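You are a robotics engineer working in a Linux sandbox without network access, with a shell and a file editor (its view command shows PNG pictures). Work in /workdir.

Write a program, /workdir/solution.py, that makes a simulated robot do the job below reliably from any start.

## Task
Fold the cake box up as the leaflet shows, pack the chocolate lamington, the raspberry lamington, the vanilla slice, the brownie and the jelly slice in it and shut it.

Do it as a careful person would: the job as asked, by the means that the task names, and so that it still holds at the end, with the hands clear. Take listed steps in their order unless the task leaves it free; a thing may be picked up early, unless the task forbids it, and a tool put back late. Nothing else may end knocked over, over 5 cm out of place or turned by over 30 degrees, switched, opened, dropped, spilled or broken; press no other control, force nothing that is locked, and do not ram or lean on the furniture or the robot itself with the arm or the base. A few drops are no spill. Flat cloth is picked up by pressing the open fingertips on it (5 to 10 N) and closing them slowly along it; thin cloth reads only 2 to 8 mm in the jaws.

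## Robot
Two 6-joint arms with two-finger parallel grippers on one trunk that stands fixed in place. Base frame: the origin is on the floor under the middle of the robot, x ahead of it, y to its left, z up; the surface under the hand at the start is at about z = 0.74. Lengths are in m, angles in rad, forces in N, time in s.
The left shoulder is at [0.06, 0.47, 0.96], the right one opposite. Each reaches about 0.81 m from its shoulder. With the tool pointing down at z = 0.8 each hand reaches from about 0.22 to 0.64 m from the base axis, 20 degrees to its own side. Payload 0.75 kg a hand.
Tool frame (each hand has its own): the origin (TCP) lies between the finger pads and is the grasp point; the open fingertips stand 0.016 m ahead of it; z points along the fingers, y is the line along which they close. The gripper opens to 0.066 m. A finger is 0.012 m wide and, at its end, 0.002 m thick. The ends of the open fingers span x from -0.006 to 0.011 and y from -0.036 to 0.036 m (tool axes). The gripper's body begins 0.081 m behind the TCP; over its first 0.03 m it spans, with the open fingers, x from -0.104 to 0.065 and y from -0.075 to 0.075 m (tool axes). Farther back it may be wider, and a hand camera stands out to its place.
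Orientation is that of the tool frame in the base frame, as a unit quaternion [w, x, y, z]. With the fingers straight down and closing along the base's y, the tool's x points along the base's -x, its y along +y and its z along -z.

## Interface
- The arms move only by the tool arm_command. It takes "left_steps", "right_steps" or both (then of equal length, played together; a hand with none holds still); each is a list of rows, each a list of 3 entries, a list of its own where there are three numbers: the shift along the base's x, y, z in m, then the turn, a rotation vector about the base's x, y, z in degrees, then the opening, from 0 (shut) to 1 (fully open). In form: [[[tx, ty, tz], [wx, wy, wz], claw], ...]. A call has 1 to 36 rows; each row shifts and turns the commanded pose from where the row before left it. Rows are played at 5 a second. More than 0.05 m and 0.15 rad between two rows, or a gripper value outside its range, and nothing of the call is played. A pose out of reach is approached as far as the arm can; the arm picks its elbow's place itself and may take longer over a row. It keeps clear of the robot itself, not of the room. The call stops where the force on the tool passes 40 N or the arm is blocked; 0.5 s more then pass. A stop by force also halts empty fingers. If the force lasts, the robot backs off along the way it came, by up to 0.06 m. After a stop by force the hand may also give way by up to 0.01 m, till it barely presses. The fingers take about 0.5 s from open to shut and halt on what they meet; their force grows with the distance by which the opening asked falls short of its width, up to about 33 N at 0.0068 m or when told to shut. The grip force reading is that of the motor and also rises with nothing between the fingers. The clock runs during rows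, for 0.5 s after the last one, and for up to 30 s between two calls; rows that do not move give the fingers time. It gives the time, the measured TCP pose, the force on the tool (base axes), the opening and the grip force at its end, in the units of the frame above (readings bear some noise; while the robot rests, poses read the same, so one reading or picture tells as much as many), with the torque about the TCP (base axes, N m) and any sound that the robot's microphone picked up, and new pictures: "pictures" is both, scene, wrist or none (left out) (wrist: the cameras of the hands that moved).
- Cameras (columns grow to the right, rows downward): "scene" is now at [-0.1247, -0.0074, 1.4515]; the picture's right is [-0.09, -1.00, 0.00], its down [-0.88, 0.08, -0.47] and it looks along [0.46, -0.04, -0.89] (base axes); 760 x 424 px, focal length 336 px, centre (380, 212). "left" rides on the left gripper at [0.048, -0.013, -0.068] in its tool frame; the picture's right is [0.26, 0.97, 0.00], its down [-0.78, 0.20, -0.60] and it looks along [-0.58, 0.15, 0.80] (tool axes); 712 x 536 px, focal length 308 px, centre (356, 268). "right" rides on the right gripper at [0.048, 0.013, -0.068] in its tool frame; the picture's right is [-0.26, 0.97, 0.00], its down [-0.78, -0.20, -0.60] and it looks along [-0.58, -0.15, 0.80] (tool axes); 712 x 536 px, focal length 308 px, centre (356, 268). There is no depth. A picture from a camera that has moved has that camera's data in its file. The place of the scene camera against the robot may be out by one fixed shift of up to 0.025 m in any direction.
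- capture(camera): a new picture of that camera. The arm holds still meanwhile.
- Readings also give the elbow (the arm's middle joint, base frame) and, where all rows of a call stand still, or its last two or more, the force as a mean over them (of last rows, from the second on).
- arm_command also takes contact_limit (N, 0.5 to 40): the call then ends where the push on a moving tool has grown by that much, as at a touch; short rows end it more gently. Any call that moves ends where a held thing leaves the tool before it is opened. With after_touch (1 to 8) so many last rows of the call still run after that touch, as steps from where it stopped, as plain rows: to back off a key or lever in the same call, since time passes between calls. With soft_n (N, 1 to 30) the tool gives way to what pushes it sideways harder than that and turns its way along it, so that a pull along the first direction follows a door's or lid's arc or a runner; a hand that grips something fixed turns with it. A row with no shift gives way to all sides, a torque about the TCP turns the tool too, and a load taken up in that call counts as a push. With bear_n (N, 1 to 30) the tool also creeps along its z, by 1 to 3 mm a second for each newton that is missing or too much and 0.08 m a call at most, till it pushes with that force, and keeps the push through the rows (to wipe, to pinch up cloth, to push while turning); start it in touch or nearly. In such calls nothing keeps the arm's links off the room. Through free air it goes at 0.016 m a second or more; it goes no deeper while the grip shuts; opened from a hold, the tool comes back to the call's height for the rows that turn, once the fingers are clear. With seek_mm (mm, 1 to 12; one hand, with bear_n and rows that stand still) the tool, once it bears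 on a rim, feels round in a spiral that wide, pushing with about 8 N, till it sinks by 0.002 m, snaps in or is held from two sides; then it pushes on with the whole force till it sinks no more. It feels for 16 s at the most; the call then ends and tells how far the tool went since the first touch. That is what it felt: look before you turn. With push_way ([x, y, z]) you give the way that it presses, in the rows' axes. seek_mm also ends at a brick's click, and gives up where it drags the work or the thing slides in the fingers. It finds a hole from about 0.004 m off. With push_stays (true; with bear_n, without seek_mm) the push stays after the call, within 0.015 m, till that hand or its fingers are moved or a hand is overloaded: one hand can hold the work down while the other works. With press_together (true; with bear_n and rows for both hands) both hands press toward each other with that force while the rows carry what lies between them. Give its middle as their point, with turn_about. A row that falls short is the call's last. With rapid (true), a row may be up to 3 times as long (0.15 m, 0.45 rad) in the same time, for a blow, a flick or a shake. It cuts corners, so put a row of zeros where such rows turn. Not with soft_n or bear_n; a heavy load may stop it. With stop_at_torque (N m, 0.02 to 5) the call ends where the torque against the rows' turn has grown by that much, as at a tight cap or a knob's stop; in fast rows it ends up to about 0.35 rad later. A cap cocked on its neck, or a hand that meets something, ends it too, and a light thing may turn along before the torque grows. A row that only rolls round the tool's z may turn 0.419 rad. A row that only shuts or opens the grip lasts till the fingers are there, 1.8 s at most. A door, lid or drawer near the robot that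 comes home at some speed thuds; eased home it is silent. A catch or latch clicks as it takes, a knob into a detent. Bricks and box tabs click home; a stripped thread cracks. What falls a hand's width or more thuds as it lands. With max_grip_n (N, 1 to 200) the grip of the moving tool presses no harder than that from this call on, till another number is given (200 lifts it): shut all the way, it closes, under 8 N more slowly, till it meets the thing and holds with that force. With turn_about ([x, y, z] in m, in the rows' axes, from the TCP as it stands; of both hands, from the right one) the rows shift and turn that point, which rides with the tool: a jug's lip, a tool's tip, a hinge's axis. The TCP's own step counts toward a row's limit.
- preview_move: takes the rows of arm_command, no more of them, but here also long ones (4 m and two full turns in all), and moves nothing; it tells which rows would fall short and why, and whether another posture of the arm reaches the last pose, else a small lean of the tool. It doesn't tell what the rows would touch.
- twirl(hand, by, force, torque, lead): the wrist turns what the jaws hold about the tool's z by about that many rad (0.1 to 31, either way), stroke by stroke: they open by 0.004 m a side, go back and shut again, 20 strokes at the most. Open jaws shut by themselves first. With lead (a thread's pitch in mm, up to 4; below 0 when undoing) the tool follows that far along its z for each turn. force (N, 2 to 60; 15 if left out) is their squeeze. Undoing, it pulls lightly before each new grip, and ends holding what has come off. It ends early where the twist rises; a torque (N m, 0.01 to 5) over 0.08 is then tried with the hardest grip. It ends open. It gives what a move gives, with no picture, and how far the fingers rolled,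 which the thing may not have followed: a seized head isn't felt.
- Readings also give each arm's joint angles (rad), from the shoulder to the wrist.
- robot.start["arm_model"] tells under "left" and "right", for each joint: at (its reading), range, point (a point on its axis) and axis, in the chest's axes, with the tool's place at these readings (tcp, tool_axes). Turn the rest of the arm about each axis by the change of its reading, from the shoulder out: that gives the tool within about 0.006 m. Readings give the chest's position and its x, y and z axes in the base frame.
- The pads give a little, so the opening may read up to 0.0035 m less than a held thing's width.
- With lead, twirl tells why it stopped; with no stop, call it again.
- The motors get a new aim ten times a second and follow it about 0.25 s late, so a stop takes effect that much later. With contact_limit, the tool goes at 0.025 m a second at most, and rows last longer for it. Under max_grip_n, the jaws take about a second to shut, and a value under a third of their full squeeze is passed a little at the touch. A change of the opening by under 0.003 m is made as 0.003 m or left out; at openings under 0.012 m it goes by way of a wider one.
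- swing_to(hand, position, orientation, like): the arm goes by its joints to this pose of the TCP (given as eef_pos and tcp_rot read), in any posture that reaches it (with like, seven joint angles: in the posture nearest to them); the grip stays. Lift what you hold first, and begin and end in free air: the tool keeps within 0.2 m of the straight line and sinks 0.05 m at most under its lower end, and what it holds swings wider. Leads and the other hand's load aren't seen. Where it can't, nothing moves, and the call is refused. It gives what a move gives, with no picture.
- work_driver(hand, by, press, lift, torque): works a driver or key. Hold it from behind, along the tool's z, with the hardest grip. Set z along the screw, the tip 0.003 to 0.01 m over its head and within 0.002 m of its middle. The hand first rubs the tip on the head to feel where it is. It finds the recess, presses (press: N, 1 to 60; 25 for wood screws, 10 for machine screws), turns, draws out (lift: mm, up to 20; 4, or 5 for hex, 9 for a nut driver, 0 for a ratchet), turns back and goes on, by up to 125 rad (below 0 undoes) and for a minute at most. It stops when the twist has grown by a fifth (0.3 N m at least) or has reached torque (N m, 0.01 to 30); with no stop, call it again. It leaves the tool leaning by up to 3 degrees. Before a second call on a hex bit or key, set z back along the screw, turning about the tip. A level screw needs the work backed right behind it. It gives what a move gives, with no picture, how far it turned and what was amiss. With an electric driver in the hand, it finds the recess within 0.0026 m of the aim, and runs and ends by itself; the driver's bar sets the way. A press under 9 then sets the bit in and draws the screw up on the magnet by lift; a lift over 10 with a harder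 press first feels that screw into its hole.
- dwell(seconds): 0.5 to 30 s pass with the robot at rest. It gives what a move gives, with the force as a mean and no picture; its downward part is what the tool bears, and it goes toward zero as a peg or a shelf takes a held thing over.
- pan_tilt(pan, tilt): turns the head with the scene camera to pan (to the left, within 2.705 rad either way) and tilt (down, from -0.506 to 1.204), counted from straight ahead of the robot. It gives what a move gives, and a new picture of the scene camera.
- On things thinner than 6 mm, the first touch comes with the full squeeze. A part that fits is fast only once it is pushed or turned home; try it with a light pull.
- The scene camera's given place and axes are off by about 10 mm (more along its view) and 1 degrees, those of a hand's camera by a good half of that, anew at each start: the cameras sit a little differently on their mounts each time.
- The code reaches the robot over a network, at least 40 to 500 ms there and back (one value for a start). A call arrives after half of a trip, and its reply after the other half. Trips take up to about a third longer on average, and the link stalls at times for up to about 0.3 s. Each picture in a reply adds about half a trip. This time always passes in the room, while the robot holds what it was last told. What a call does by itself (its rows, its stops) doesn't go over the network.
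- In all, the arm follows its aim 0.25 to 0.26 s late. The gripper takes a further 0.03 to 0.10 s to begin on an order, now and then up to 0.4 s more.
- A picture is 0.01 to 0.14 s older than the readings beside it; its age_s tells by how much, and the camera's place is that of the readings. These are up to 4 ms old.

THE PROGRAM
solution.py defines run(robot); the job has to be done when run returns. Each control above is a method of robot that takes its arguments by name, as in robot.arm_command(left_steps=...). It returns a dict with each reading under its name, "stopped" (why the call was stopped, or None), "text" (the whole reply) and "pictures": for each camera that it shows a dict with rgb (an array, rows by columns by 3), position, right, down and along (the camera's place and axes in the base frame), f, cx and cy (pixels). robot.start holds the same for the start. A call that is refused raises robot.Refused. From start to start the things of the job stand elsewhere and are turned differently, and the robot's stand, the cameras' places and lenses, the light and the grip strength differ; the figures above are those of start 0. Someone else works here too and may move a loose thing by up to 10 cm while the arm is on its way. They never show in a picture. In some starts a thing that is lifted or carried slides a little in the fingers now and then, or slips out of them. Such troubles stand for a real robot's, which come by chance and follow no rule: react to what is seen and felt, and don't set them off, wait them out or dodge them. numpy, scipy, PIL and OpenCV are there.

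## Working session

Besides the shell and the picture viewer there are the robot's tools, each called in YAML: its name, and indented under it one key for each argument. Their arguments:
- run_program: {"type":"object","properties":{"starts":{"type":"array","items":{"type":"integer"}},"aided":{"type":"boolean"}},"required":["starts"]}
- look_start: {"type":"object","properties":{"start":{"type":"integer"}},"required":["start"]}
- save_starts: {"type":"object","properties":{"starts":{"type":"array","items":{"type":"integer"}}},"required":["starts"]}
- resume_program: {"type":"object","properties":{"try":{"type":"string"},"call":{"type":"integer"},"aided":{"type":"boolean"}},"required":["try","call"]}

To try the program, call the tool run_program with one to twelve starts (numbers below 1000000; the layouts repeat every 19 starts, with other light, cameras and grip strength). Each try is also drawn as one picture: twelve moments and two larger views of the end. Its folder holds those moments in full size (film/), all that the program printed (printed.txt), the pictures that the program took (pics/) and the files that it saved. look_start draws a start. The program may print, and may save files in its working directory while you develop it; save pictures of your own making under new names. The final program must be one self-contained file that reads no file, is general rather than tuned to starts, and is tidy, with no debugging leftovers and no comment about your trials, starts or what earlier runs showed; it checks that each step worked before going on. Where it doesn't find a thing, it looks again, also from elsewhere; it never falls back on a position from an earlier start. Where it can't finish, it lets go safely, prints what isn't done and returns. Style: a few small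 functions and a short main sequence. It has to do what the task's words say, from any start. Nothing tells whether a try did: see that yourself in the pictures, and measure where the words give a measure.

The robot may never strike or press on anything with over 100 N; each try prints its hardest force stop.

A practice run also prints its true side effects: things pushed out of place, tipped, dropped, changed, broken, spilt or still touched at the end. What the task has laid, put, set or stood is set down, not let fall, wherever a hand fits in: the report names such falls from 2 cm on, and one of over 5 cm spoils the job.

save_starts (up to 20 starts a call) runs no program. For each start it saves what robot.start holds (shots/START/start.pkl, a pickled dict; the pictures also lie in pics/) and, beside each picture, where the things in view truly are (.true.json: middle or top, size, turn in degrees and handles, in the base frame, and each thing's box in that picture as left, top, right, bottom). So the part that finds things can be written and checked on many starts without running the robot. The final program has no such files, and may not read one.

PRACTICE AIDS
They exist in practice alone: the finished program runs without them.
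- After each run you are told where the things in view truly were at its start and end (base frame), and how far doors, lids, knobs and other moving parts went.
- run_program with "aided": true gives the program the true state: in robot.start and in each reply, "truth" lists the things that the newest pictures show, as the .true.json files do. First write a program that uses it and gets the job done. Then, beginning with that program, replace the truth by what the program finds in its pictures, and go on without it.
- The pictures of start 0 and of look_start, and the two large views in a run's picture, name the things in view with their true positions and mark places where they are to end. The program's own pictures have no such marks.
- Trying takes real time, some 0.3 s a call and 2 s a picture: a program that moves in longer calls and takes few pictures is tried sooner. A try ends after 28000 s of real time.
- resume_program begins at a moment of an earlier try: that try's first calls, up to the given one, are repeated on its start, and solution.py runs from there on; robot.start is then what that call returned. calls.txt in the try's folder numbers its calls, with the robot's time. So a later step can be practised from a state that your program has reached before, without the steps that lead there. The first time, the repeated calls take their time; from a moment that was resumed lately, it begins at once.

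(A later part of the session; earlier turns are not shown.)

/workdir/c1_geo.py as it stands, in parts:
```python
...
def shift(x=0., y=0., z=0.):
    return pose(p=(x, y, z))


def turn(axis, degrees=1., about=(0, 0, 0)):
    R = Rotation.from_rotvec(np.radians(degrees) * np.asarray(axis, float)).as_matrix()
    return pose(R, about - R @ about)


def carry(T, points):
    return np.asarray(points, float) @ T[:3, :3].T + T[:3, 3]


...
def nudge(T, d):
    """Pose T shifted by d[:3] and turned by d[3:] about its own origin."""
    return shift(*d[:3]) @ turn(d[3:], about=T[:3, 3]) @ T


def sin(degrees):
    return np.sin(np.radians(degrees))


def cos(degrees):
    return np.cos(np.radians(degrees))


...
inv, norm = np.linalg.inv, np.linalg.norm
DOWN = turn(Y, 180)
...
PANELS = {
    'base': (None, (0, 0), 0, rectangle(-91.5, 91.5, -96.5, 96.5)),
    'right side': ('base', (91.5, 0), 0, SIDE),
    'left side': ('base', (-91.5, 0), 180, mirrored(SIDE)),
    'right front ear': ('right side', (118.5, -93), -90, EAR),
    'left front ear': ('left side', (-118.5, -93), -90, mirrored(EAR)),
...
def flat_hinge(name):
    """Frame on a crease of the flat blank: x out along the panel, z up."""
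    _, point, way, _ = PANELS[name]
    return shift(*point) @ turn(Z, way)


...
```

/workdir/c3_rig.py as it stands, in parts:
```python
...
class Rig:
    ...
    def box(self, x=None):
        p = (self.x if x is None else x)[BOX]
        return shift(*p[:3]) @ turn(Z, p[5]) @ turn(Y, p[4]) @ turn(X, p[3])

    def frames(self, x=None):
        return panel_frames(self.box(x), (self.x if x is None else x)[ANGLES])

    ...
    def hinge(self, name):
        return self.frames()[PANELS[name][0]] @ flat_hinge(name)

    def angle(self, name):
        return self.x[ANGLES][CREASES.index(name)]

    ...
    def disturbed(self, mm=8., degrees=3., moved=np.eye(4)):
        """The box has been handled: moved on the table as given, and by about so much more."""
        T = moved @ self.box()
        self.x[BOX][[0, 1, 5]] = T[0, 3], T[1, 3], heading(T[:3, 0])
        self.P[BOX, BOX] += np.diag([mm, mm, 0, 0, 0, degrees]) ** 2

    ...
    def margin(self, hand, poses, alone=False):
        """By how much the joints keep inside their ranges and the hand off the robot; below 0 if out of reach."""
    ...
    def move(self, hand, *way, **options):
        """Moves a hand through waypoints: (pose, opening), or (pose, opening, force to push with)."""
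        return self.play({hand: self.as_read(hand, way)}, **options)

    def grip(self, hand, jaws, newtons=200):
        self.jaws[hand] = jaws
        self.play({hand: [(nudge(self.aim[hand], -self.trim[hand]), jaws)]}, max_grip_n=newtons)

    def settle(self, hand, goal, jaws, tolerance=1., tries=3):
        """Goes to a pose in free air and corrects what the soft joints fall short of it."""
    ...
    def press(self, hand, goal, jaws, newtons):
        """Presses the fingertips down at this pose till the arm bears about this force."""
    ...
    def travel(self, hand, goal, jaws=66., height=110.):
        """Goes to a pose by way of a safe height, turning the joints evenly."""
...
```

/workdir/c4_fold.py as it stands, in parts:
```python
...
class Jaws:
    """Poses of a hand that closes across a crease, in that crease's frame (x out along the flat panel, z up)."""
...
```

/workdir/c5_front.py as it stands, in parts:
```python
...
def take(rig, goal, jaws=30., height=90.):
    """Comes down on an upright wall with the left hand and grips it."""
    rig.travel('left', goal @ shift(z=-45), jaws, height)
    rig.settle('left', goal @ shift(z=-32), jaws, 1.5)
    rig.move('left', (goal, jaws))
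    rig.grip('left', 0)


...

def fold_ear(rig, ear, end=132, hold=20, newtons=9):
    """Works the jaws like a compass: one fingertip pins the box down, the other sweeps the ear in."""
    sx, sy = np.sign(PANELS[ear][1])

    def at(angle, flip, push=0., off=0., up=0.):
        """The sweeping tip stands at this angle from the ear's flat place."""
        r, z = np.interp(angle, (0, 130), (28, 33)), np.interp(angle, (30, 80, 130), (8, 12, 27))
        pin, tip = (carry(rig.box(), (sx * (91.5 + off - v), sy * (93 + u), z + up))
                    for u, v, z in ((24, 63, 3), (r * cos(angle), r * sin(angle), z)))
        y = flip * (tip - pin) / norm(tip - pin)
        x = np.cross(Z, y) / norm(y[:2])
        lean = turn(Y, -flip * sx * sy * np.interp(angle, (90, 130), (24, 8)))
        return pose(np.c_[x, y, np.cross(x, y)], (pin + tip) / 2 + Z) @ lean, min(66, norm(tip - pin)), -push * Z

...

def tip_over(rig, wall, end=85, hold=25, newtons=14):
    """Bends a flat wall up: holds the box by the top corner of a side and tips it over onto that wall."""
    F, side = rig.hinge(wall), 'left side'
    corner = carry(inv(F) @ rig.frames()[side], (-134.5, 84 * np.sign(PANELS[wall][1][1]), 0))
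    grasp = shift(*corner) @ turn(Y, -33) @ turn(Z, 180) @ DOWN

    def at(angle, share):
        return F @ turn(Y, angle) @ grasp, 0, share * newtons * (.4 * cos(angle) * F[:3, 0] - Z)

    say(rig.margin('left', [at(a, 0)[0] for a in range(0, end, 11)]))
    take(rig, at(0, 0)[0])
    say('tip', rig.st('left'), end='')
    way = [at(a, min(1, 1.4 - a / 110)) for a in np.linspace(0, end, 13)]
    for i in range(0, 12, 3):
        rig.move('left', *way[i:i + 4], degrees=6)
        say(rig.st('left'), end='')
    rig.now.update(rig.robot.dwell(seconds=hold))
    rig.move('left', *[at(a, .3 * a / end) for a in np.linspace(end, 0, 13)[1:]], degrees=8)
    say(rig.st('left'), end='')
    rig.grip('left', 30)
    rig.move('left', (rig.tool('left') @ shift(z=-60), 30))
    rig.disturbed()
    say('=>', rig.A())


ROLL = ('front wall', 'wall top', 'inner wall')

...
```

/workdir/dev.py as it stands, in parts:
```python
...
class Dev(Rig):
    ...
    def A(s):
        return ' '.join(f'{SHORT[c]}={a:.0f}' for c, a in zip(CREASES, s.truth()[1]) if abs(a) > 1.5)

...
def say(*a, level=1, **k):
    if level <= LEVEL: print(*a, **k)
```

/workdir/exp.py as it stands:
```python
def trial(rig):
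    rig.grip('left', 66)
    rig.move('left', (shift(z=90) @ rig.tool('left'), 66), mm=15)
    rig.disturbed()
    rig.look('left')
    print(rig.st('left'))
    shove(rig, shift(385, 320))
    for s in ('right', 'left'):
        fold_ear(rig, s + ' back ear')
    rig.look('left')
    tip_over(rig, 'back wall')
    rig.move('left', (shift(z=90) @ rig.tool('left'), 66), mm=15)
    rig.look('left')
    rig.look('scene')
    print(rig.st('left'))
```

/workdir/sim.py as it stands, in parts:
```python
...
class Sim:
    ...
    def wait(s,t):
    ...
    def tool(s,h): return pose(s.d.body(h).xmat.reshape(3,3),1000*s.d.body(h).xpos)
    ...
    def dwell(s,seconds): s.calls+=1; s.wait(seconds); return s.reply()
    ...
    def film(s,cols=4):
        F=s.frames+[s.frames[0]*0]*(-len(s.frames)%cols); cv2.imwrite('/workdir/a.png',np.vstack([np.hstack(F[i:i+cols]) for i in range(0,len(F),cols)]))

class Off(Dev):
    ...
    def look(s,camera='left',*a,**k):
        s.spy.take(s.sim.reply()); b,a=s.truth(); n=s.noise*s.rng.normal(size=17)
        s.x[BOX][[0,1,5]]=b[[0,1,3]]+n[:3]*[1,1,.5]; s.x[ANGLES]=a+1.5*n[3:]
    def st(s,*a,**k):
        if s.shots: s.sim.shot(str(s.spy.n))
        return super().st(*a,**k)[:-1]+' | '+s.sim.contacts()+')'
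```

View /workdir/a.png

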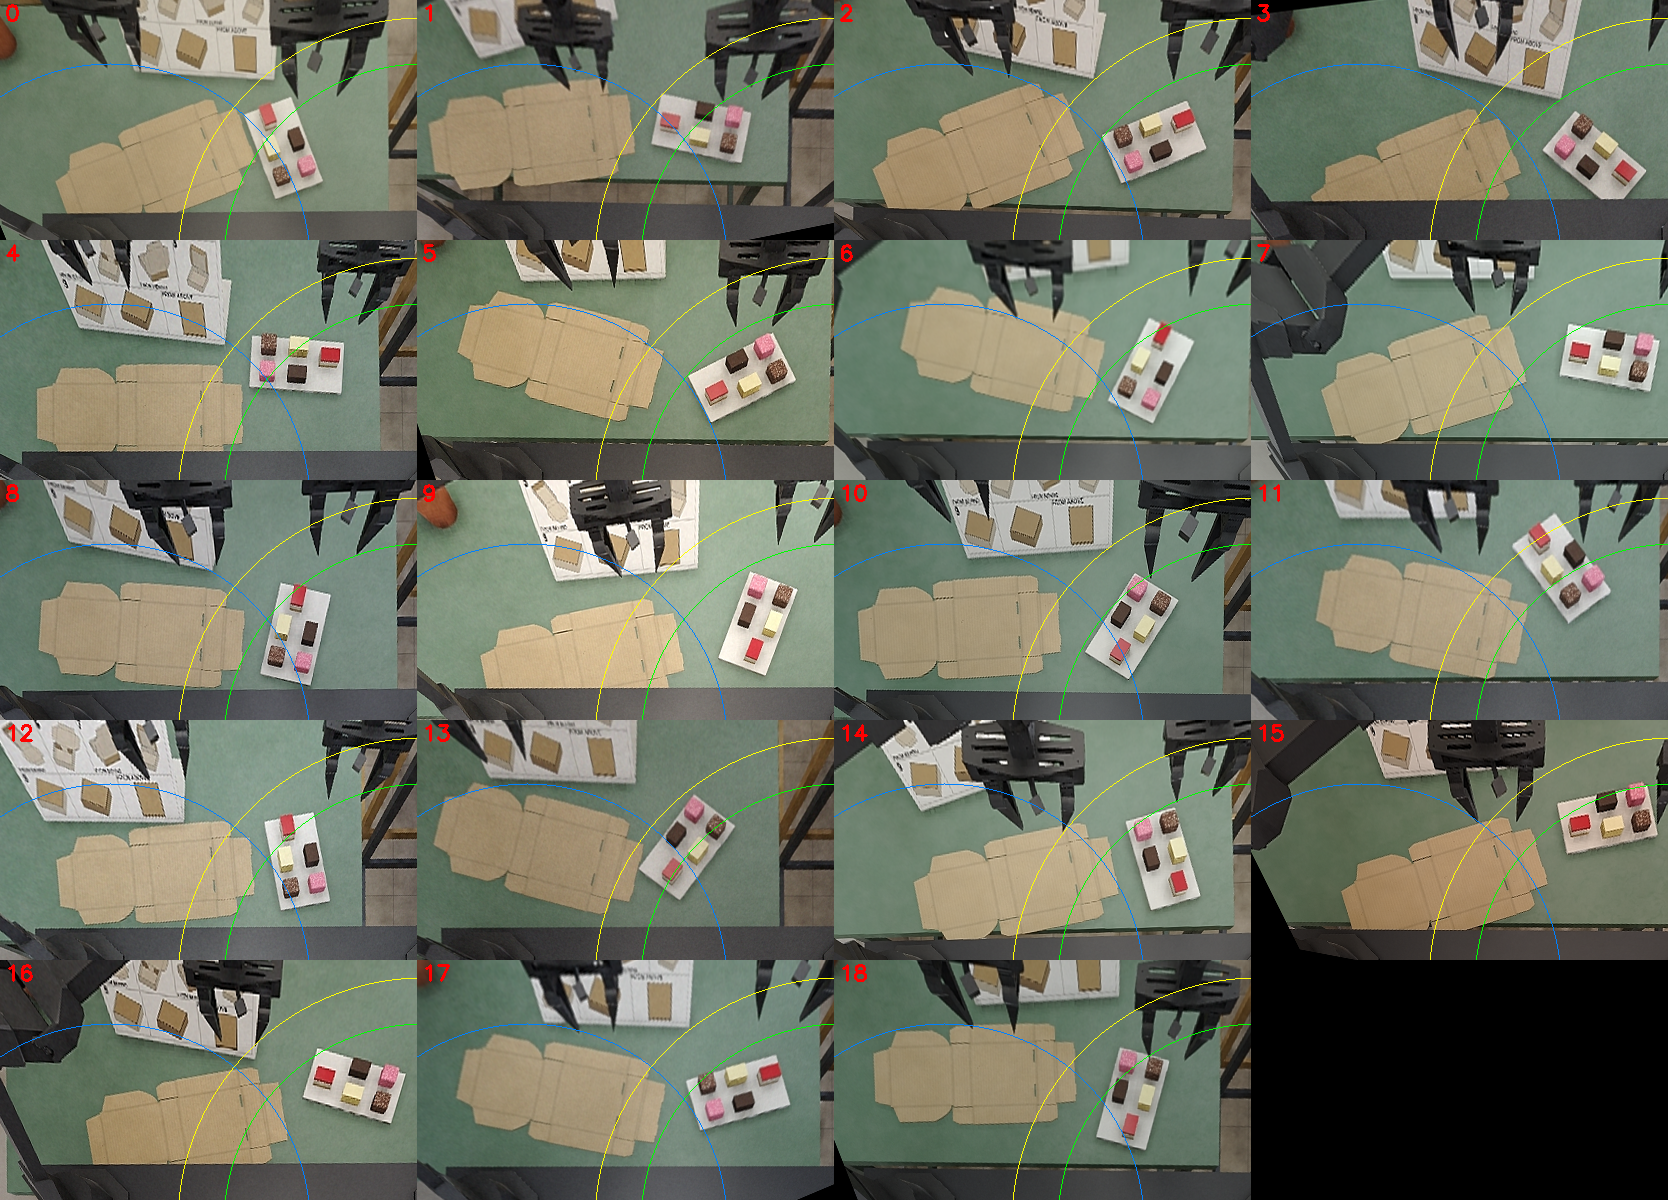

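```bash
cd /workdir
python3 - <<'EOF'
s=open('c5_front.py').read()
a=s.index('def tip_over'); b=s.index("ROLL = (")
s=s[:a]+'''def tip_over(rig, wall, end=87, hold=25, newtons=18):
    """Bends a flat wall up: holds the box by the top corner of a side and tips it over onto that wall."""
    F, side = rig.hinge(wall), 'left side'
    corner = carry(inv(F) @ rig.frames()[side], (-135.5, 85 * np.sign(PANELS[wall][1][1]), 0))
    grasp = shift(*corner) @ turn(Y, -33) @ turn(Z, 180) @ DOWN

    def at(angle, push=0.):
        return F @ turn(Y, angle) @ grasp, 0, push * (.25 * sin(3 * min(angle, 60)) * F[:3, 0] - Z)

    say(rig.margin('left', [at(a)[0] for a in range(0, end, 11)]))
    take(rig, at(0)[0])
    say('tip', rig.st('left'), end='')
    rig.move('left', at(7), at(14))
    say(rig.st('left'), end='')
    push = rig.press('left', at(14)[0], 0, newtons)
    say(f'push {push:.0f}', rig.st('left'), end='')
    way = [at(a, push * np.interp(a, (35, 70), (1, .5))) for a in np.linspace(14, end, 13)]
    for i in range(0, 12, 3):
        rig.move('left', *way[i:i + 4], degrees=6)
        say(rig.st('left'), end='')
    rig.now.update(rig.robot.dwell(seconds=hold))
    rig.move('left', *[at(a, 4 * a / end) for a in np.linspace(end, 0, 13)[1:]], degrees=8)
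    say(rig.st('left'), end='')
    rig.grip('left', 30)
    rig.move('left', (rig.tool('left') @ shift(z=-60), 30))
    rig.disturbed()
    say('=>', rig.A())


'''+s[b:]
open('c5_front.py','w').write(s)
EOF
cat > c6_lid.py <<'EOF'


# ---------------------------------------------------------------- the lid

def lifted(rig, degrees):
    """The motion that swings the lid up from the table about the back wall's foot."""
    F = rig.hinge('back wall')
    return turn(F[:3, 1], -degrees, F[:3, 3])


def curl(rig, flap, end=160, hold=15, pin=33, newtons=18):
    """Folds a wing or the flap of the raised lid.

    With the outer finger under its edge, the inner fingertip takes the lid down to the table and pins it there.
    Then the hand rolls over that fingertip and closes.
    """
    flat = rig.box() @ shift(z=1.5) @ flat_hinge(flap)
    hand, start = Jaws(rig, lambda: flat, camera_side=(-1, 1, 0)), rig.angle('back wall') + rig.angle('lid')
    length = 44 if flap == 'lid flap' else 42

    def at(angle, lean, up=0., push=0., out=0., slack=0.):
        edge = np.array([pin + length * cos(angle) + 1.5 * sin(angle), length * sin(angle) - 1.5 * cos(angle) - 1.5])
        on_edge = edge @ [cos(lean) - .095 * sin(lean), -sin(lean) - .095 * cos(lean)]
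        on_back = (1.5 + pin * sin(angle) + 1.5 * cos(angle)) / sin(angle + lean)
        return *hand.at(out - pin, 1.5 + up, lean, min(66, slack + (on_edge if angle + lean < 85 else on_back)), -1), -push * Z

    def hovering(slope, up=0., out=0.):
        T = lifted(rig, slope) @ at(0, 30, up, out=out, slack=9)[0]
        return nudge(T, np.r_[0, 0, 0, (0 if flap == 'lid flap' else .4) * slope * rig.hinge('back wall')[:3, 1]]), 66

    landing = np.degrees(33 / (PANELS[flap][1][1] - 96.5 - pin * (flap == 'lid flap')))
    say(rig.margin('left', [hovering(start, 50, 30)[0], hovering(start)[0], hovering(landing)[0], at(120, -33)[0]]))
    rig.travel('left', *hovering(start, 55, 38), height=220)
    rig.settle('left', *hovering(start, 14, 10))
    say('curl', rig.st('left'), end='')
    for way in np.linspace(start, landing + 2, 9).reshape(3, 3):
        rig.move('left', *[hovering(slope, 0, 2) for slope in way], degrees=6)
        say(rig.st('left'), end='')
    for lean in (24, 16, 8, 0):
        rig.move('left', at(1.6 * (30 - lean), lean, 60 * sin(lean), 5, slack=-2), mm=5)
        say(rig.st('left'), end='')
    push = rig.press('left', *at(48, 0, slack=-2)[:2], newtons)
    way = [at(a, np.interp(a, (48, 115, 140, 160), (0, -33, -33, -24)), 0, push) for a in np.linspace(48, end, 16)]
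    for i in range(0, 15, 3):
        rig.move('left', *way[i:i + 4])
        say(rig.st('left'), end='')
    rig.now.update(rig.robot.dwell(seconds=hold))
    rig.move('left', *way[-2:5:-2], at(90, -5, 0, 0, slack=8), degrees=7)
    say(rig.st('left'), end='')
    grasp = hand.at(0, 22, 0, 30)[0]
    rig.move('left', (grasp, 30))
    rig.grip('left', 0, 15)
    say(rig.st('left'), end='')
    rig.move('left', *[(lifted(rig, slope) @ grasp, 0) for slope in np.linspace(0, start, 8)[1:]], degrees=7)
    say(rig.st('left'), end='')
    rig.grip('left', 40)
    rig.move('left', (rig.tool('left') @ shift(z=-60), 40), mm=15)
    rig.disturbed()
    say('=>', rig.A())
EOF
cat > t8.py <<'EOF'
exec(open('sim.py').read())
LEVEL=1
DONE=dict(RS=88,LS=88,RFE=90,LFE=90,FW=90,WT=90,IW=90,RBE=77,LBE=71)
def short(s):
    import re
    return re.sub(r'(RS|LS|RFE|LFE|FW|WT|IW)=-?\d+ ?','',s)
if sys.argv[1]=='tip':
  for mut in (.35,.5):
    sim=Sim((385,320,0),DONE,pad=3.5,mut=mut); rig=Off(sim)
    tip_over(rig,'back wall'); print(sim.peak)
else:
    sim=Sim((385,300,0),dict(DONE,BW=50),pad=3.5); rig=Off(sim); rig.shots=True
    sim.view=(0,0) if 'wing' in sys.argv[1] else (90,0); sim.zoom=1.; sim.centre=(385,500,90); sim.size=(380,260)
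    curl(rig,sys.argv[1]); print(sim.peak); sim.film()
EOF
cat > f.sh <<'EOF'
sed 's/ \[/\n[/g' | sed -E "s/(${1:-LBE})=-?[0-9]+ ?//g" | grep -v '^ *$' | cut -c1-200
EOF
python3 t8.py tip | sh f.sh 'RS|LS|RFE|LFE|FW|WT|IW'; python3 t8.py 'right lid wing' | sh f.sh 'RS|LS|RFE|LFE|FW|WT|IW|RBE|LBE'
```

```text
  CLICK
13.45854400832954
tip 
[4](-92,84,46 w3 g33 F-0,-1,9 b-0,-0,-0 y-0 RBE=77 LBE=71 | Lf+1/LS:33 Lf-1/LS:33 WT/LFE:1)
[5](-91,96,48 w3 g33 F8,-5,-7 b-0,7,9 y-1 RBE=77 LBE=71 BW=3 | WT/RFE:1 Lf+1/LS:33 Lf-1/LS:33 WT/LFE:2)push 18 
[6](-92,92,46 w3 g33 F-4,1,26 b-1,7,0 y-0 RBE=77 LBE=71 | Lf+1/LS:34 Lf-1/LS:32 WT/LFE:2)
[7](-92,102,46 w3 g33 F8,-10,14 b-3,11,9 y-2 RBE=77 LBE=71 BW=6 | WT/RFE:2 Lf+1/LS:33 Lf-1/LS:33 WT/LFE:6 BW/LBE:8) 
[8] force stop
[8](-92,103,46 w3 g33 F0,0,0 b-3,11,12 y-2 RBE=77 LBE=72 BW=7 | WT/RFE:2 BW/RBE:2 Lf+1/LS:58 Lf-1/LS:34 WT/LFE:21 BW/LBE:30 Lf+1/LBE:64) 
[9] force stop
[9](-92,103,46 w3 g33 F-0,-0,1 b-3,11,13 y-2 RBE=77 LBE=72 BW=7 | WT/RFE:4 BW/RBE:1 Lf+1/LS:50 Lf-1/LS:34 WT/LFE:20 BW/LBE:28 Lf+1/LBE:60) 
[10] force stop
[10](-92,103,47 w3 g33 F0,0,-1 b-3,11,14 y-2 RBE=77 LBE=73 BW=7 | WT/RFE:5 BW/RBE:1 Lf+1/LS:40 Lf-1/LS:33 WT/LFE:19 BW/LBE:24 Lf+1/LBE:58) 
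[12] force stop
[12](-92,98,47 w3 g33 F1,0,-2 b-3,7,14 y-2 RBE=77 LBE=74 BW=8 | FW/RFE:1 WT/RFE:8 BW/RBE:2 Lf+1/LS:26 Lf-1/LS:33 WT/LFE:16 BW/LBE:17 Lf+1/LBE:49)=> RBE=77 LBE=73 
{}
  CLICK
13.458544830228277
tip 
[4](-92,84,46 w3 g33 F-0,-1,9 b-0,-0,-0 y-0 RBE=77 LBE=71 | Lf+1/LS:33 Lf-1/LS:33 WT/LFE:1)
[5](-91,95,48 w3 g33 F8,-5,-6 b-0,6,9 y-1 RBE=77 LBE=71 BW=3 | Lf+1/LS:33 Lf-1/LS:33 WT/LFE:2)push 18 
[6](-91,91,46 w3 g33 F-4,1,26 b-0,6,0 y-1 RBE=77 LBE=71 | WT/RFE:1 Lf+1/LS:34 Lf-1/LS:32 WT/LFE:2)
[7](-92,98,46 w3 g33 F8,-12,14 b-4,5,10 y-3 RBE=77 LBE=71 BW=6 | WT/RFE:2 Lf+1/LS:33 Lf-1/LS:33 WT/LFE:12 BW/LBE:14) 
[8] force stop
[8](-92,98,46 w3 g33 F0,0,0 b-4,6,13 y-3 RBE=77 LBE=72 BW=7 | WT/RFE:3 Lf+1/LS:60 Lf-1/LS:34 WT/LFE:21 BW/LBE:30 Lf+1/LBE:62) 
[9] force stop
[9](-92,98,46 w3 g33 F-0,-0,1 b-4,5,13 y-3 RBE=77 LBE=72 BW=7 | WT/RFE:4 BW/RBE:1 Lf+1/LS:55 Lf-1/LS:34 WT/LFE:21 BW/LBE:29 Lf+1/LBE:60) 
[10] force stop
[10](-92,98,47 w3 g33 F0,0,-0 b-4,5,15 y-3 RBE=77 LBE=73 BW=8 | WT/RFE:5 BW/RBE:2 Lf+1/LS:45 Lf-1/LS:33 WT/LFE:20 BW/LBE:26 Lf+1/LBE:61) 
[12] force stop
[12](-92,92,48 w3 g33 F1,1,-1 b-3,1,17 y-2 RBE=77 LBE=74 BW=8 LID=2 | FW/RFE:1 WT/RFE:6 BW/RBE:3 Lf+1/LS:32 Lf-1/LS:33 WT/LFE:17 BW/LBE:20 Lf+1/LBE:54)=> RBE=77 LBE=73 
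{}
  CLICK
18.571150683511576
curl 
[5](92,220,104 w66 g0 F13,-1,-0 b0,0,2 y0 BW=34 | WT/RFE:2 WT/LFE:2)
[6](84,240,77 w66 g0 F0,-0,5 b1,3,20 y1 BW=34 | WT/RFE:2 WT/LFE:2)
[7](84,251,51 w66 g0 F-6,-1,5 b1,8,36 y1 BW=34 | WT/RFE:2 WT/LFE:2)
[8](84,258,24 w66 g0 F-16,-2,5 b1,17,53 y1 BW=34 | WT/RFE:2 WT/LFE:2)
[9](84,259,16 w61 g1 F15,2,1 b0,17,54 y1 BW=34 | WT/RFE:1 BW/RBE:1 WT/LFE:1 BW/LBE:2 Lf+1/RW:6)
[10](82,259,12 w61 g1 F12,2,1 b0,17,54 y1 BW=34 | WT/RFE:1 BW/RBE:1 WT/LFE:2 BW/LBE:1 Lf+1/RW:6)
[11](82,259,7 w59 g1 F11,2,0 b0,17,54 y1 BW=34 | WT/RFE:1 BW/RBE:1 WT/LFE:2 BW/LBE:1 Lf+1/RW:6)
[12](81,259,3 w57 g1 F10,2,-0 b0,16,54 y1 BW=34 | WT/RFE:1 BW/RBE:1 WT/LFE:2 BW/LBE:1 Lf+1/RW:6)
[14](78,258,8 w52 g2 F11,2,13 b0,17,54 y1 BW=34 | WT/RFE:1 BW/RBE:1 WT/LFE:2 BW/LBE:1 Lf-1/LID:20)
[15](72,259,11 w42 g3 F8,2,15 b0,17,54 y1 BW=34 | WT/RFE:1 BW/RBE:1 WT/LFE:2 BW/LBE:1 Lf-1/LID:22) 
[16] left hand out of reach
[  3.3   2.5   1.7  31.3   0.7 -61. ]
[16](58,276,9 w32 g1 F-2,-1,-1 b-0,16,54 y1 BW=34 | WT/RFE:2 WT/LFE:1 BW/LBE:2 Lf-1/LID:3) 
[17] left hand out of reach
[  3.4   2.7   1.7  32.4   0.5 -63.9]
[17](55,272,8 w23 g0 F-0,0,1 b3,13,53 y2 BW=34 RW=2 | WT/RFE:1 WT/LFE:5 BW/LBE:1 Lf-1/LID:2) 
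[18] left hand out of reach
[  2.    0.6   0.9  14.2   0.5 -30.4]
[18](60,259,8 w16 g0 F3,1,2 b4,13,54 y2 BW=34 RW=2 | WT/RFE:1 WT/LFE:4) 
[20] left hand out of reach
[  2.4   1.1   1.2  19.7   0.8 -39.6]
[20](76,257,6 w43 g0 F7,1,-1 b5,11,52 y2 BW=33 RW=2 | WT/RFE:3 WT/LFE:4 BW/LBE:1)
[22](85,257,22 w0 g14 F-12,-2,5 b5,11,52 y2 BW=33 RW=2 | WT/RFE:3 WT/LFE:5)
[23](85,205,121 w0 g14 F-12,4,4 b5,11,51 y2 BW=32 RW=2 | WT/RFE:3 WT/LFE:5)=> BW=32 RW=2
{}
```

```bash
cd /workdir; cat runs/042_*/printed.txt | sh f.sh | tail -30
```

```text
00:13:08
shove 
[125](-128,51,34 w2 g34 F0,-1,4 b-38,49,1 y-3 RS=81 LS=89 RFE=-2 LFE=-5 )[-0.6  0.2 -0.  -0.   0.  -0.1] RS=81 LS=86 RFE=-2 LFE=-5 
1 25.124221240976603
ear 
[136](60,-117,7 w66 g0 F3,2,21 b-6,3,0 y-1 RS=81 LS=86 RFE=2 LFE=-5 )
[137](50,-116,7 w45 g0 F4,0,9 b-5,3,0 y-1 RS=81 LS=86 RFE=47 LFE=-5 )
[138](40,-106,10 w41 g0 F-9,8,24 b-5,3,0 y-1 RS=79 LS=86 RFE=100 LFE=-5 )
[139](43,-98,15 w64 g0 F1,-1,10 b-5,0,0 y-1 RS=72 LS=86 RFE=129 LFE=-5 )=> RS=73 LS=86 RFE=77 LFE=-5 
-1 34.22412262857578
ear 
[150](-61,-121,6 w65 g0 F-2,2,23 b-1,2,0 y1 RS=73 LS=86 RFE=77 )
[151](-53,-119,6 w44 g0 F-6,5,23 b-2,1,0 y-0 RS=73 LS=84 RFE=77 LFE=42 )
[152](-42,-108,10 w41 g0 F2,3,11 b-2,1,0 y-0 RS=73 LS=80 RFE=77 LFE=96 )
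[153](-45,-98,15 w65 g0 F6,-2,7 b-2,-0,0 y-0 RS=73 LS=75 RFE=77 LFE=127 )=> RS=73 LS=76 RFE=77 LFE=76 
11.081566884475194
tip 
[162](-99,-84,45 w2 g33 F-0,0,2 b-8,2,0 y1 RS=73 LS=88 RFE=77 LFE=75 )
[163](-103,-104,47 w2 g33 F-5,7,19 b-15,-5,31 y3 RS=73 LS=88 RFE=76 LFE=76 FW=19 BW=-3)
[164](-102,-126,42 w2 g34 F-0,5,21 b-15,-29,68 y4 RS=73 LS=86 RFE=76 LFE=82 FW=44 BW=-3)
[165](-104,-142,27 w2 g33 F2,-2,15 b-16,-65,92 y5 RS=73 LS=82 RFE=84 LFE=86 FW=73 BW=-2) 
[166] the left upper arm leant on something, up to 4 N
[166](-107,-143,10 w2 g33 F-1,2,16 b-15,-96,96 y5 RS=73 LS=82 RFE=106 LFE=137 FW=95 BW=-10)
[170](-99,-83,47 w2 g33 F-2,5,15 b-10,9,14 y0 RS=73 LS=90 RFE=76 LFE=88 FW=53 BW=-3)=> RS=73 LS=86 RFE=76 LFE=85 FW=52
real 327 calls 174
```

View /workdir/a.png

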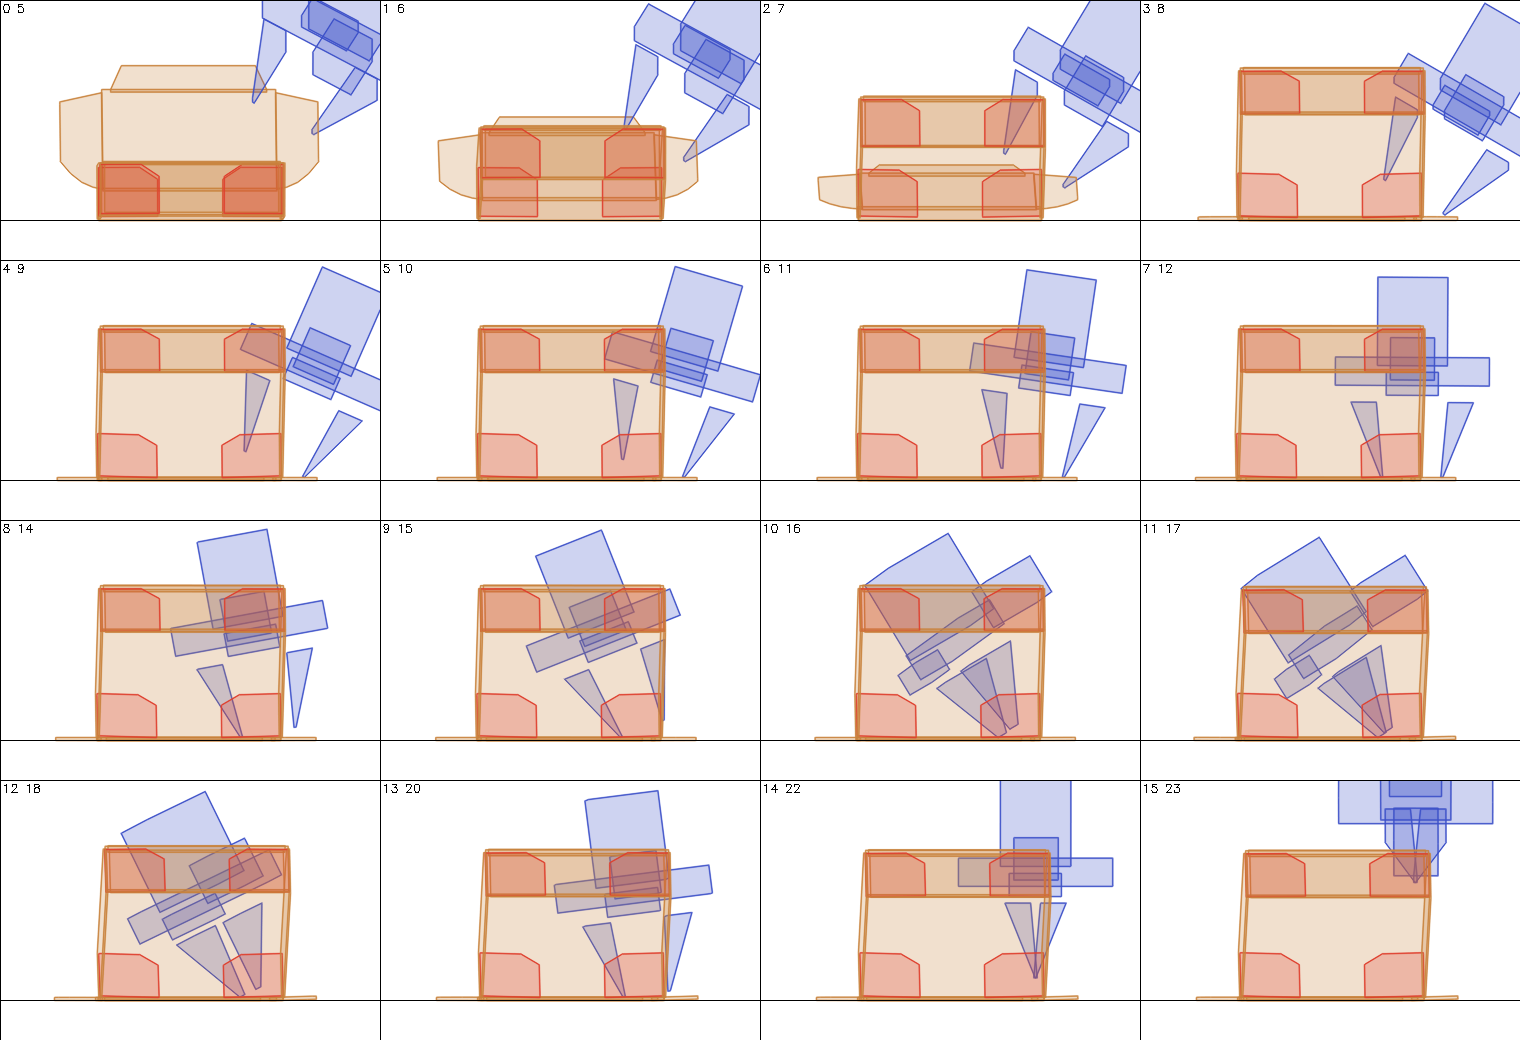

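```bash
cd /workdir; python3 - <<'EOF'
s=open('c5_front.py').read()
s=s.replace("def fold_ear(rig, ear, end=132, hold=20, newtons=9):","def fold_ear(rig, ear, end=150, hold=20, newtons=9):")
s=s.replace("r, z = np.interp(angle, (0, 130), (28, 33)), np.interp(angle, (30, 80, 130), (8, 12, 27))","r, z = np.interp(angle, (0, 130, 150), (28, 31, 31)), np.interp(angle, (30, 80, 130), (8, 12, 27))")
s=s.replace("((24, 63, 3), (r * cos","((12, 63, 3), (r * cos")
open('c5_front.py','w').write(s)
s=open('c6_lid.py').read()
s=s.replace("rig.travel('left', *hovering(start, 55, 38), height=220)\n    rig.settle('left', *hovering(start, 14, 10))","rig.travel('left', *hovering(start, 60, 32), height=220)\n    rig.settle('left', *hovering(start, 12, 28))\n    rig.settle('left', *hovering(start, 5, 4), tries=1)")
open('c6_lid.py','w').write(s)
s=open('t8.py').read()
s=s.replace("else:\n","""elif sys.argv[1]=='ear':
    sim=Sim((385,320,0),dict(DONE,RBE=0,LBE=0),pad=3.5); rig=Off(sim)
    fold_ear(rig,'right back ear'); fold_ear(rig,'left back ear'); rig.look(); tip_over(rig,'back wall'); print(sim.peak)
else:
""").replace("Sim((385,300,0),dict(DONE,BW=50),pad=3.5); rig","Sim(eval(sys.argv[2]),dict(DONE,RBE=90,LBE=90,BW=62),pad=3.5); sim.wait(2); rig")
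open('t8.py','w').write(s)
EOF
python3 t8.py ear | sh f.sh 'RS|LS|RFE|LFE|FW|WT|IW'; python3 t8.py 'right lid wing' '(370,330,-15)' | sh f.sh 'RS|LS|RFE|LFE|FW|WT|IW|RBE|LBE'
```

```text
  CLICK
-1 41.41030561650042
ear 
[5](61,114,7 w66 g0 F1,-0,17 b-0,-0,-0 y1 RBE=4 | WT/LFE:2 Lf+1/BW:10)
[6](51,111,8 w45 g1 F11,2,-0 b-0,-0,-0 y1 RBE=46 | Lf-1/RBE:2 WT/LFE:2 Lf+1/BW:9)
[7](43,96,13 w41 g2 F8,2,1 b-0,0,-0 y0 RBE=113 | Lf-1/RBE:2 WT/LFE:1 Lf+1/BW:10)
[8](50,86,16 w65 g4 F-12,0,17 b-0,1,-0 y1 RBE=170 | WT/RFE:3 Lf-1/RBE:5 WT/LFE:2 Lf+1/BW:8)=> RBE=104 
1 44.559609521246585
ear 
[15](-62,114,7 w66 g1 F-4,0,19 b-0,-0,-0 y-1 RBE=104 LBE=4 | WT/RFE:2 Lf-1/BW:11)
[16](-51,110,7 w44 g0 F-12,-0,19 b-0,-0,-0 y-0 RBE=104 LBE=46 | WT/RFE:1 WT/LFE:1 Lf+1/LBE:2 Lf-1/BW:13)
[17](-44,95,12 w41 g3 F-0,0,1 b-0,0,-0 y-0 RBE=104 LBE=113 | WT/RFE:1 Lf+1/LBE:2 Lf-1/BW:9)
[18](-49,86,16 w65 g3 F11,1,-0 b-0,0,-0 y-0 RBE=104 LBE=165 | WT/LFE:2 Lf+1/LBE:5 Lf-1/BW:3)=> RBE=104 LBE=102 
14.377532733189753
tip 
[24](-91,84,46 w3 g33 F-0,-1,9 b0,0,0 y-0 RBE=104 LBE=102 | Lf+1/LS:33 Lf-1/LS:33 WT/LFE:1)
[25](-91,95,48 w3 g33 F8,-6,-7 b-1,6,11 y-1 RBE=104 LBE=102 BW=5 | Lf+1/LS:33 Lf-1/LS:33 WT/LFE:1)push 18 
[26](-92,90,46 w3 g33 F-4,1,26 b-1,5,0 y-1 RBE=104 LBE=102 | Lf+1/LS:34 Lf-1/LS:32 WT/LFE:1)
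[27](-91,107,47 w3 g33 F8,-8,18 b-4,8,33 y-3 RBE=104 LBE=101 BW=20 | WT/RFE:1 Lf+1/LS:33 Lf-1/LS:33)
[28](-90,131,37 w3 g33 F-8,-1,22 b-2,40,77 y-3 RBE=104 LBE=101 BW=52 | WT/RFE:1 Lf+1/LS:34 Lf-1/LS:32 WT/LFE:2)
[29](-90,141,26 w3 g33 F-6,-2,17 b1,71,92 y-1 RBE=104 LBE=101 BW=72 | WT/RFE:1 Lf+1/LS:34 Lf-1/LS:32 WT/LFE:3)
[30](-90,146,12 w3 g33 F-5,-2,18 b2,102,96 y-1 RBE=104 LBE=101 BW=91 | WT/RFE:1 BW/RBE:1 Lf+1/LS:33 Lf-1/LS:33 WT/LFE:2 BW/LBE:1)
[32](-91,85,46 w3 g33 F-7,6,10 b1,-3,6 y0 RBE=103 LBE=101 BW=42 | WT/RFE:1 Lf+1/LS:33 Lf-1/LS:33 WT/LFE:1)=> RBE=103 LBE=98 BW=41
{'left d405/LS': (2, 30)}
  CLICK
-30.439335686656477
curl 
[7](87,198,127 w66 g0 F19,1,-3 b-3,2,-0 y2 BW=50 | )
[8](84,221,101 w66 g0 F-18,-3,3 b-3,2,6 y2 BW=48 | )
[9](84,244,64 w66 g0 F-18,-5,4 b-3,7,29 y2 BW=47 | )
[10](84,256,22 w66 g0 F-19,-7,5 b-4,28,64 y2 BW=47 | WT/LFE:1)
[11](83,256,13 w61 g1 F18,7,-1 b-5,29,66 y3 BW=47 | Lf+1/table:4 WT/LFE:1)
[12](81,256,9 w61 g1 F14,5,-1 b-5,28,66 y3 BW=47 | Lf+1/table:4 WT/LFE:1)
[13](80,256,5 w59 g1 F12,5,-1 b-5,28,67 y3 BW=47 | Lf+1/table:4 WT/LFE:1)
[14](79,255,2 w58 g2 F11,4,1 b-7,30,70 y3 BW=47 RW=8 | WT/RFE:1 WT/LFE:1 Lf-1/LID:8 Lf+1/RW:3)
[16](80,255,8 w55 g12 F13,5,13 b-7,31,71 y3 BW=47 RW=16 | WT/RFE:1 WT/LFE:1 Lf-1/LID:19 Lf+1/RW:14)
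[17](78,255,12 w42 g5 F13,6,10 b-11,32,72 y3 BW=48 RW=2 | WT/RFE:1 WT/LFE:1 Lf-1/LID:17) 
[18] left hand out of reach
[  1.8   0.    1.   14.1  -3.9 -26. ]
[18](70,261,12 w32 g1 F-2,-1,-1 b-11,30,72 y4 BW=48 RW=2 | WT/RFE:1 WT/LFE:1 Lf-1/LID:4) 
[19] left hand out of reach
[  2.    0.    1.   14.7  -4.5 -28.6]
[19](65,262,11 w23 g0 F0,0,0 b-12,31,73 y4 BW=49 RW=2 | WT/RFE:1 Lf-1/LID:1) 
[20] left hand out of reach
[  1.3  -0.1   0.6   9.2  -2.8 -18.7]
[20](63,255,8 w16 g0 F2,1,1 b-10,31,74 y4 BW=50 RW=2 | WT/LFE:2) 
[22] left hand out of reach
[ 0.6 -0.1  0.3  4.2 -1.4 -9. ]
[22](79,256,7 w43 g0 F7,3,-1 b-10,28,70 y4 BW=47 RW=2 | WT/RFE:1 WT/LFE:2)
[24](85,257,22 w0 g14 F-13,-6,5 b-10,27,70 y4 BW=47 RW=2 | WT/LFE:1)
[25](85,172,143 w0 g14 F-12,2,5 b-9,12,52 y4 BW=46 RW=2 | WT/LFE:1)=> BW=45 RW=2
{}
```

```bash
cd /workdir; python3 - <<'EOF'
s=open('c5_front.py').read()
s=s.replace("def fold_ear(rig, ear, end=150,","def fold_ear(rig, ear, end=138,")
s=s.replace("    rig.now.update(rig.robot.dwell(seconds=hold))\n    rig.move('left', *[at(a, 4 * a","    rig.wait(hold)\n    rig.move('left', *[at(a, 4 * a")
open('c5_front.py','w').write(s)
s=open('c3_rig.py').read()
s=s.replace("    def grip(self,","    def wait(self, seconds):\n        self.now.update(self.robot.dwell(seconds=max(.5, seconds)))\n\n    def grip(self,")
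open('c3_rig.py','w').write(s)
EOF
cat > c6_lid.py <<'EOF'


# ---------------------------------------------------------------- the lid

def lifted(rig, degrees):
    """The motion that swings the lid up from the table about the back wall's foot."""
    F = rig.hinge('back wall')
    return turn(F[:3, 1], -degrees, F[:3, 3])


def curl(rig, flap, end=160, hold=15, pin=33, newtons=18):
    """Folds a wing or the flap of the raised lid.

    With the outer finger under its edge, the inner fingertip takes the lid down to the table and pins it there.
    Then the hand rolls over that fingertip and closes.
    """
    flat = rig.box() @ shift(z=1.5) @ flat_hinge(flap)
    hand, start = Jaws(rig, lambda: flat), rig.angle('back wall') + rig.angle('lid')
    length = 44 if flap == 'lid flap' else 42

    def at(angle, lean, up=0., push=0., out=0., slack=0.):
        edge = np.array([pin + length * cos(angle) + 1.5 * sin(angle), length * sin(angle) - 1.5 * cos(angle) - 1.5])
        on_edge = edge @ [cos(lean) - .095 * sin(lean), -sin(lean) - .095 * cos(lean)]
        on_back = (1.5 + pin * sin(angle) + 1.5 * cos(angle)) / sin(angle + lean)
        return *hand.at(out - pin, 1.5 + up, lean, min(66, slack + (on_edge if angle + lean < 85 else on_back)), -1), -push * Z

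    def hovering(slope, up=0., out=0.):
        return lifted(rig, slope) @ at(0, 30, up, out=out, slack=9)[0], 66

    def rolling(push):
        return [at(a, np.interp(a, (48, 115, 140, 160), (0, -33, -33, -24)), 0, push) for a in np.linspace(48, end, 16)]

    def room(flip):
        hand.flip = flip
        return rig.margin('left', [w[0] for w in (hovering(start, 50, 30), hovering(start), hovering(landing), *rolling(0))])

    landing = np.degrees(33 / (PANELS[flap][1][1] - 96.5 - pin * (flap == 'lid flap')))
    hand.flip = max((1, -1), key=room)
    say(room(-hand.flip), room(-hand.flip), hand.flip)
    rig.travel('left', *hovering(start, 60, 32), height=180)
    rig.settle('left', *hovering(start, 12, 28))
    rig.settle('left', *hovering(start, 5, 4), tries=1)
    say('curl', rig.st('left'), end='')
    for way in np.linspace(start, landing + 2, 6).reshape(2, 3):
        rig.move('left', *[hovering(slope, 0, 2) for slope in way], degrees=6)
        say(rig.st('left'), end='')
    for lean in (24, 16, 8, 0):
        rig.move('left', at(1.6 * (30 - lean), lean, 60 * sin(lean), 5, slack=-2), mm=5)
        say(rig.st('left'), end='')
    way = rolling(rig.press('left', *at(48, 0, slack=-2)[:2], newtons))
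    for i in range(0, 15, 3):
        rig.move('left', *way[i:i + 4])
        say(rig.st('left'), end='')
    rig.wait(hold)
    rig.move('left', *way[-2:8:-2], at(85, -5, slack=8), degrees=7)
    say(rig.st('left'), end='')
    rig.move('left', *[(lifted(rig, slope) @ at(85, 0)[0], 62) for slope in np.linspace(0, start, 6)], degrees=7)
    say(rig.st('left'), end='')
    rig.move('left', (rig.tool('left') @ shift(z=-75), 62), mm=15)
    rig.disturbed()
    say('=>', rig.A())
EOF
sed -i 's/BW=62/BW=47/' t8.py
python3 t8.py 'right lid wing' '(370,330,-15)' | sh f.sh 'RS|LS|RFE|LFE|FW|WT|IW|RBE|LBE'
```

```text
  CLICK
-32.13629256956483 13.54923216563617 -1
curl 
[6](87,228,95 w66 g0 F18,2,-4 b-1,1,-0 y1 BW=35 | )
[7](84,245,64 w66 g0 F-18,-4,5 b-1,1,9 y1 BW=34 | )
[8](83,257,23 w66 g0 F-19,-6,5 b-1,7,33 y1 BW=33 | )
[9](83,258,13 w61 g1 F19,8,-2 b-2,10,40 y1 BW=33 | Lf-1/table:3)
[10](80,257,9 w61 g1 F14,6,-1 b-8,13,57 y2 BW=35 | Lf-1/table:4 WT/LFE:1 Lf-1/RW:1)
[11](78,257,5 w60 g2 F12,5,-1 b-11,13,57 y2 BW=34 LID=-2 RW=13 LW=2 | Lf-1/table:3 WT/RFE:1 WT/LFE:1 Lf+1/LID:4 Lf-1/RW:4)
[12](77,255,2 w59 g5 F11,4,1 b-12,14,55 y1 BW=35 RW=29 LW=2 | WT/RFE:1 WT/LFE:1 Lf+1/LID:9 Lf-1/RW:4)
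[14](79,255,8 w54 g10 F12,5,14 b-12,13,54 y1 BW=34 RW=43 LW=2 | WT/RFE:1 Lf+1/LID:16 Lf-1/RW:12)
[15](78,254,12 w44 g7 F12,5,12 b-15,11,54 y2 BW=34 RW=45 | WT/LFE:1 Lf+1/LID:13 Lf-1/RW:11)
[16](76,253,16 w35 g16 F12,4,13 b-21,9,52 y2 BW=33 RW=48 | WT/RFE:1 WT/LFE:1 Lf+1/RW:14 Lf-1/RW:23)
[17](78,250,18 w32 g33 F5,0,28 b-22,11,56 y1 BW=36 FL=2 RW=51 LW=2 | WT/RFE:2 Lf+1/RW:31 Lf-1/RW:44)
[18](81,251,17 w28 g33 F0,-4,31 b-21,11,56 y1 BW=35 FL=2 RW=45 LW=2 | WT/LFE:2 Lf+1/RW:34 Lf-1/RW:41) 
[20] force stop
[20](72,266,20 w24 g27 F-4,-2,5 b-18,19,53 y4 BW=33 RW=49 LW=2 | Lf+1/RW:24 Lf-1/RW:28)
[21](70,221,102 w62 g0 F12,1,-5 b-19,16,51 y5 BW=32 RW=20 LW=2 | WT/RFE:1 WT/LFE:2)=> BW=32 RW=20 LW=2
{}
```

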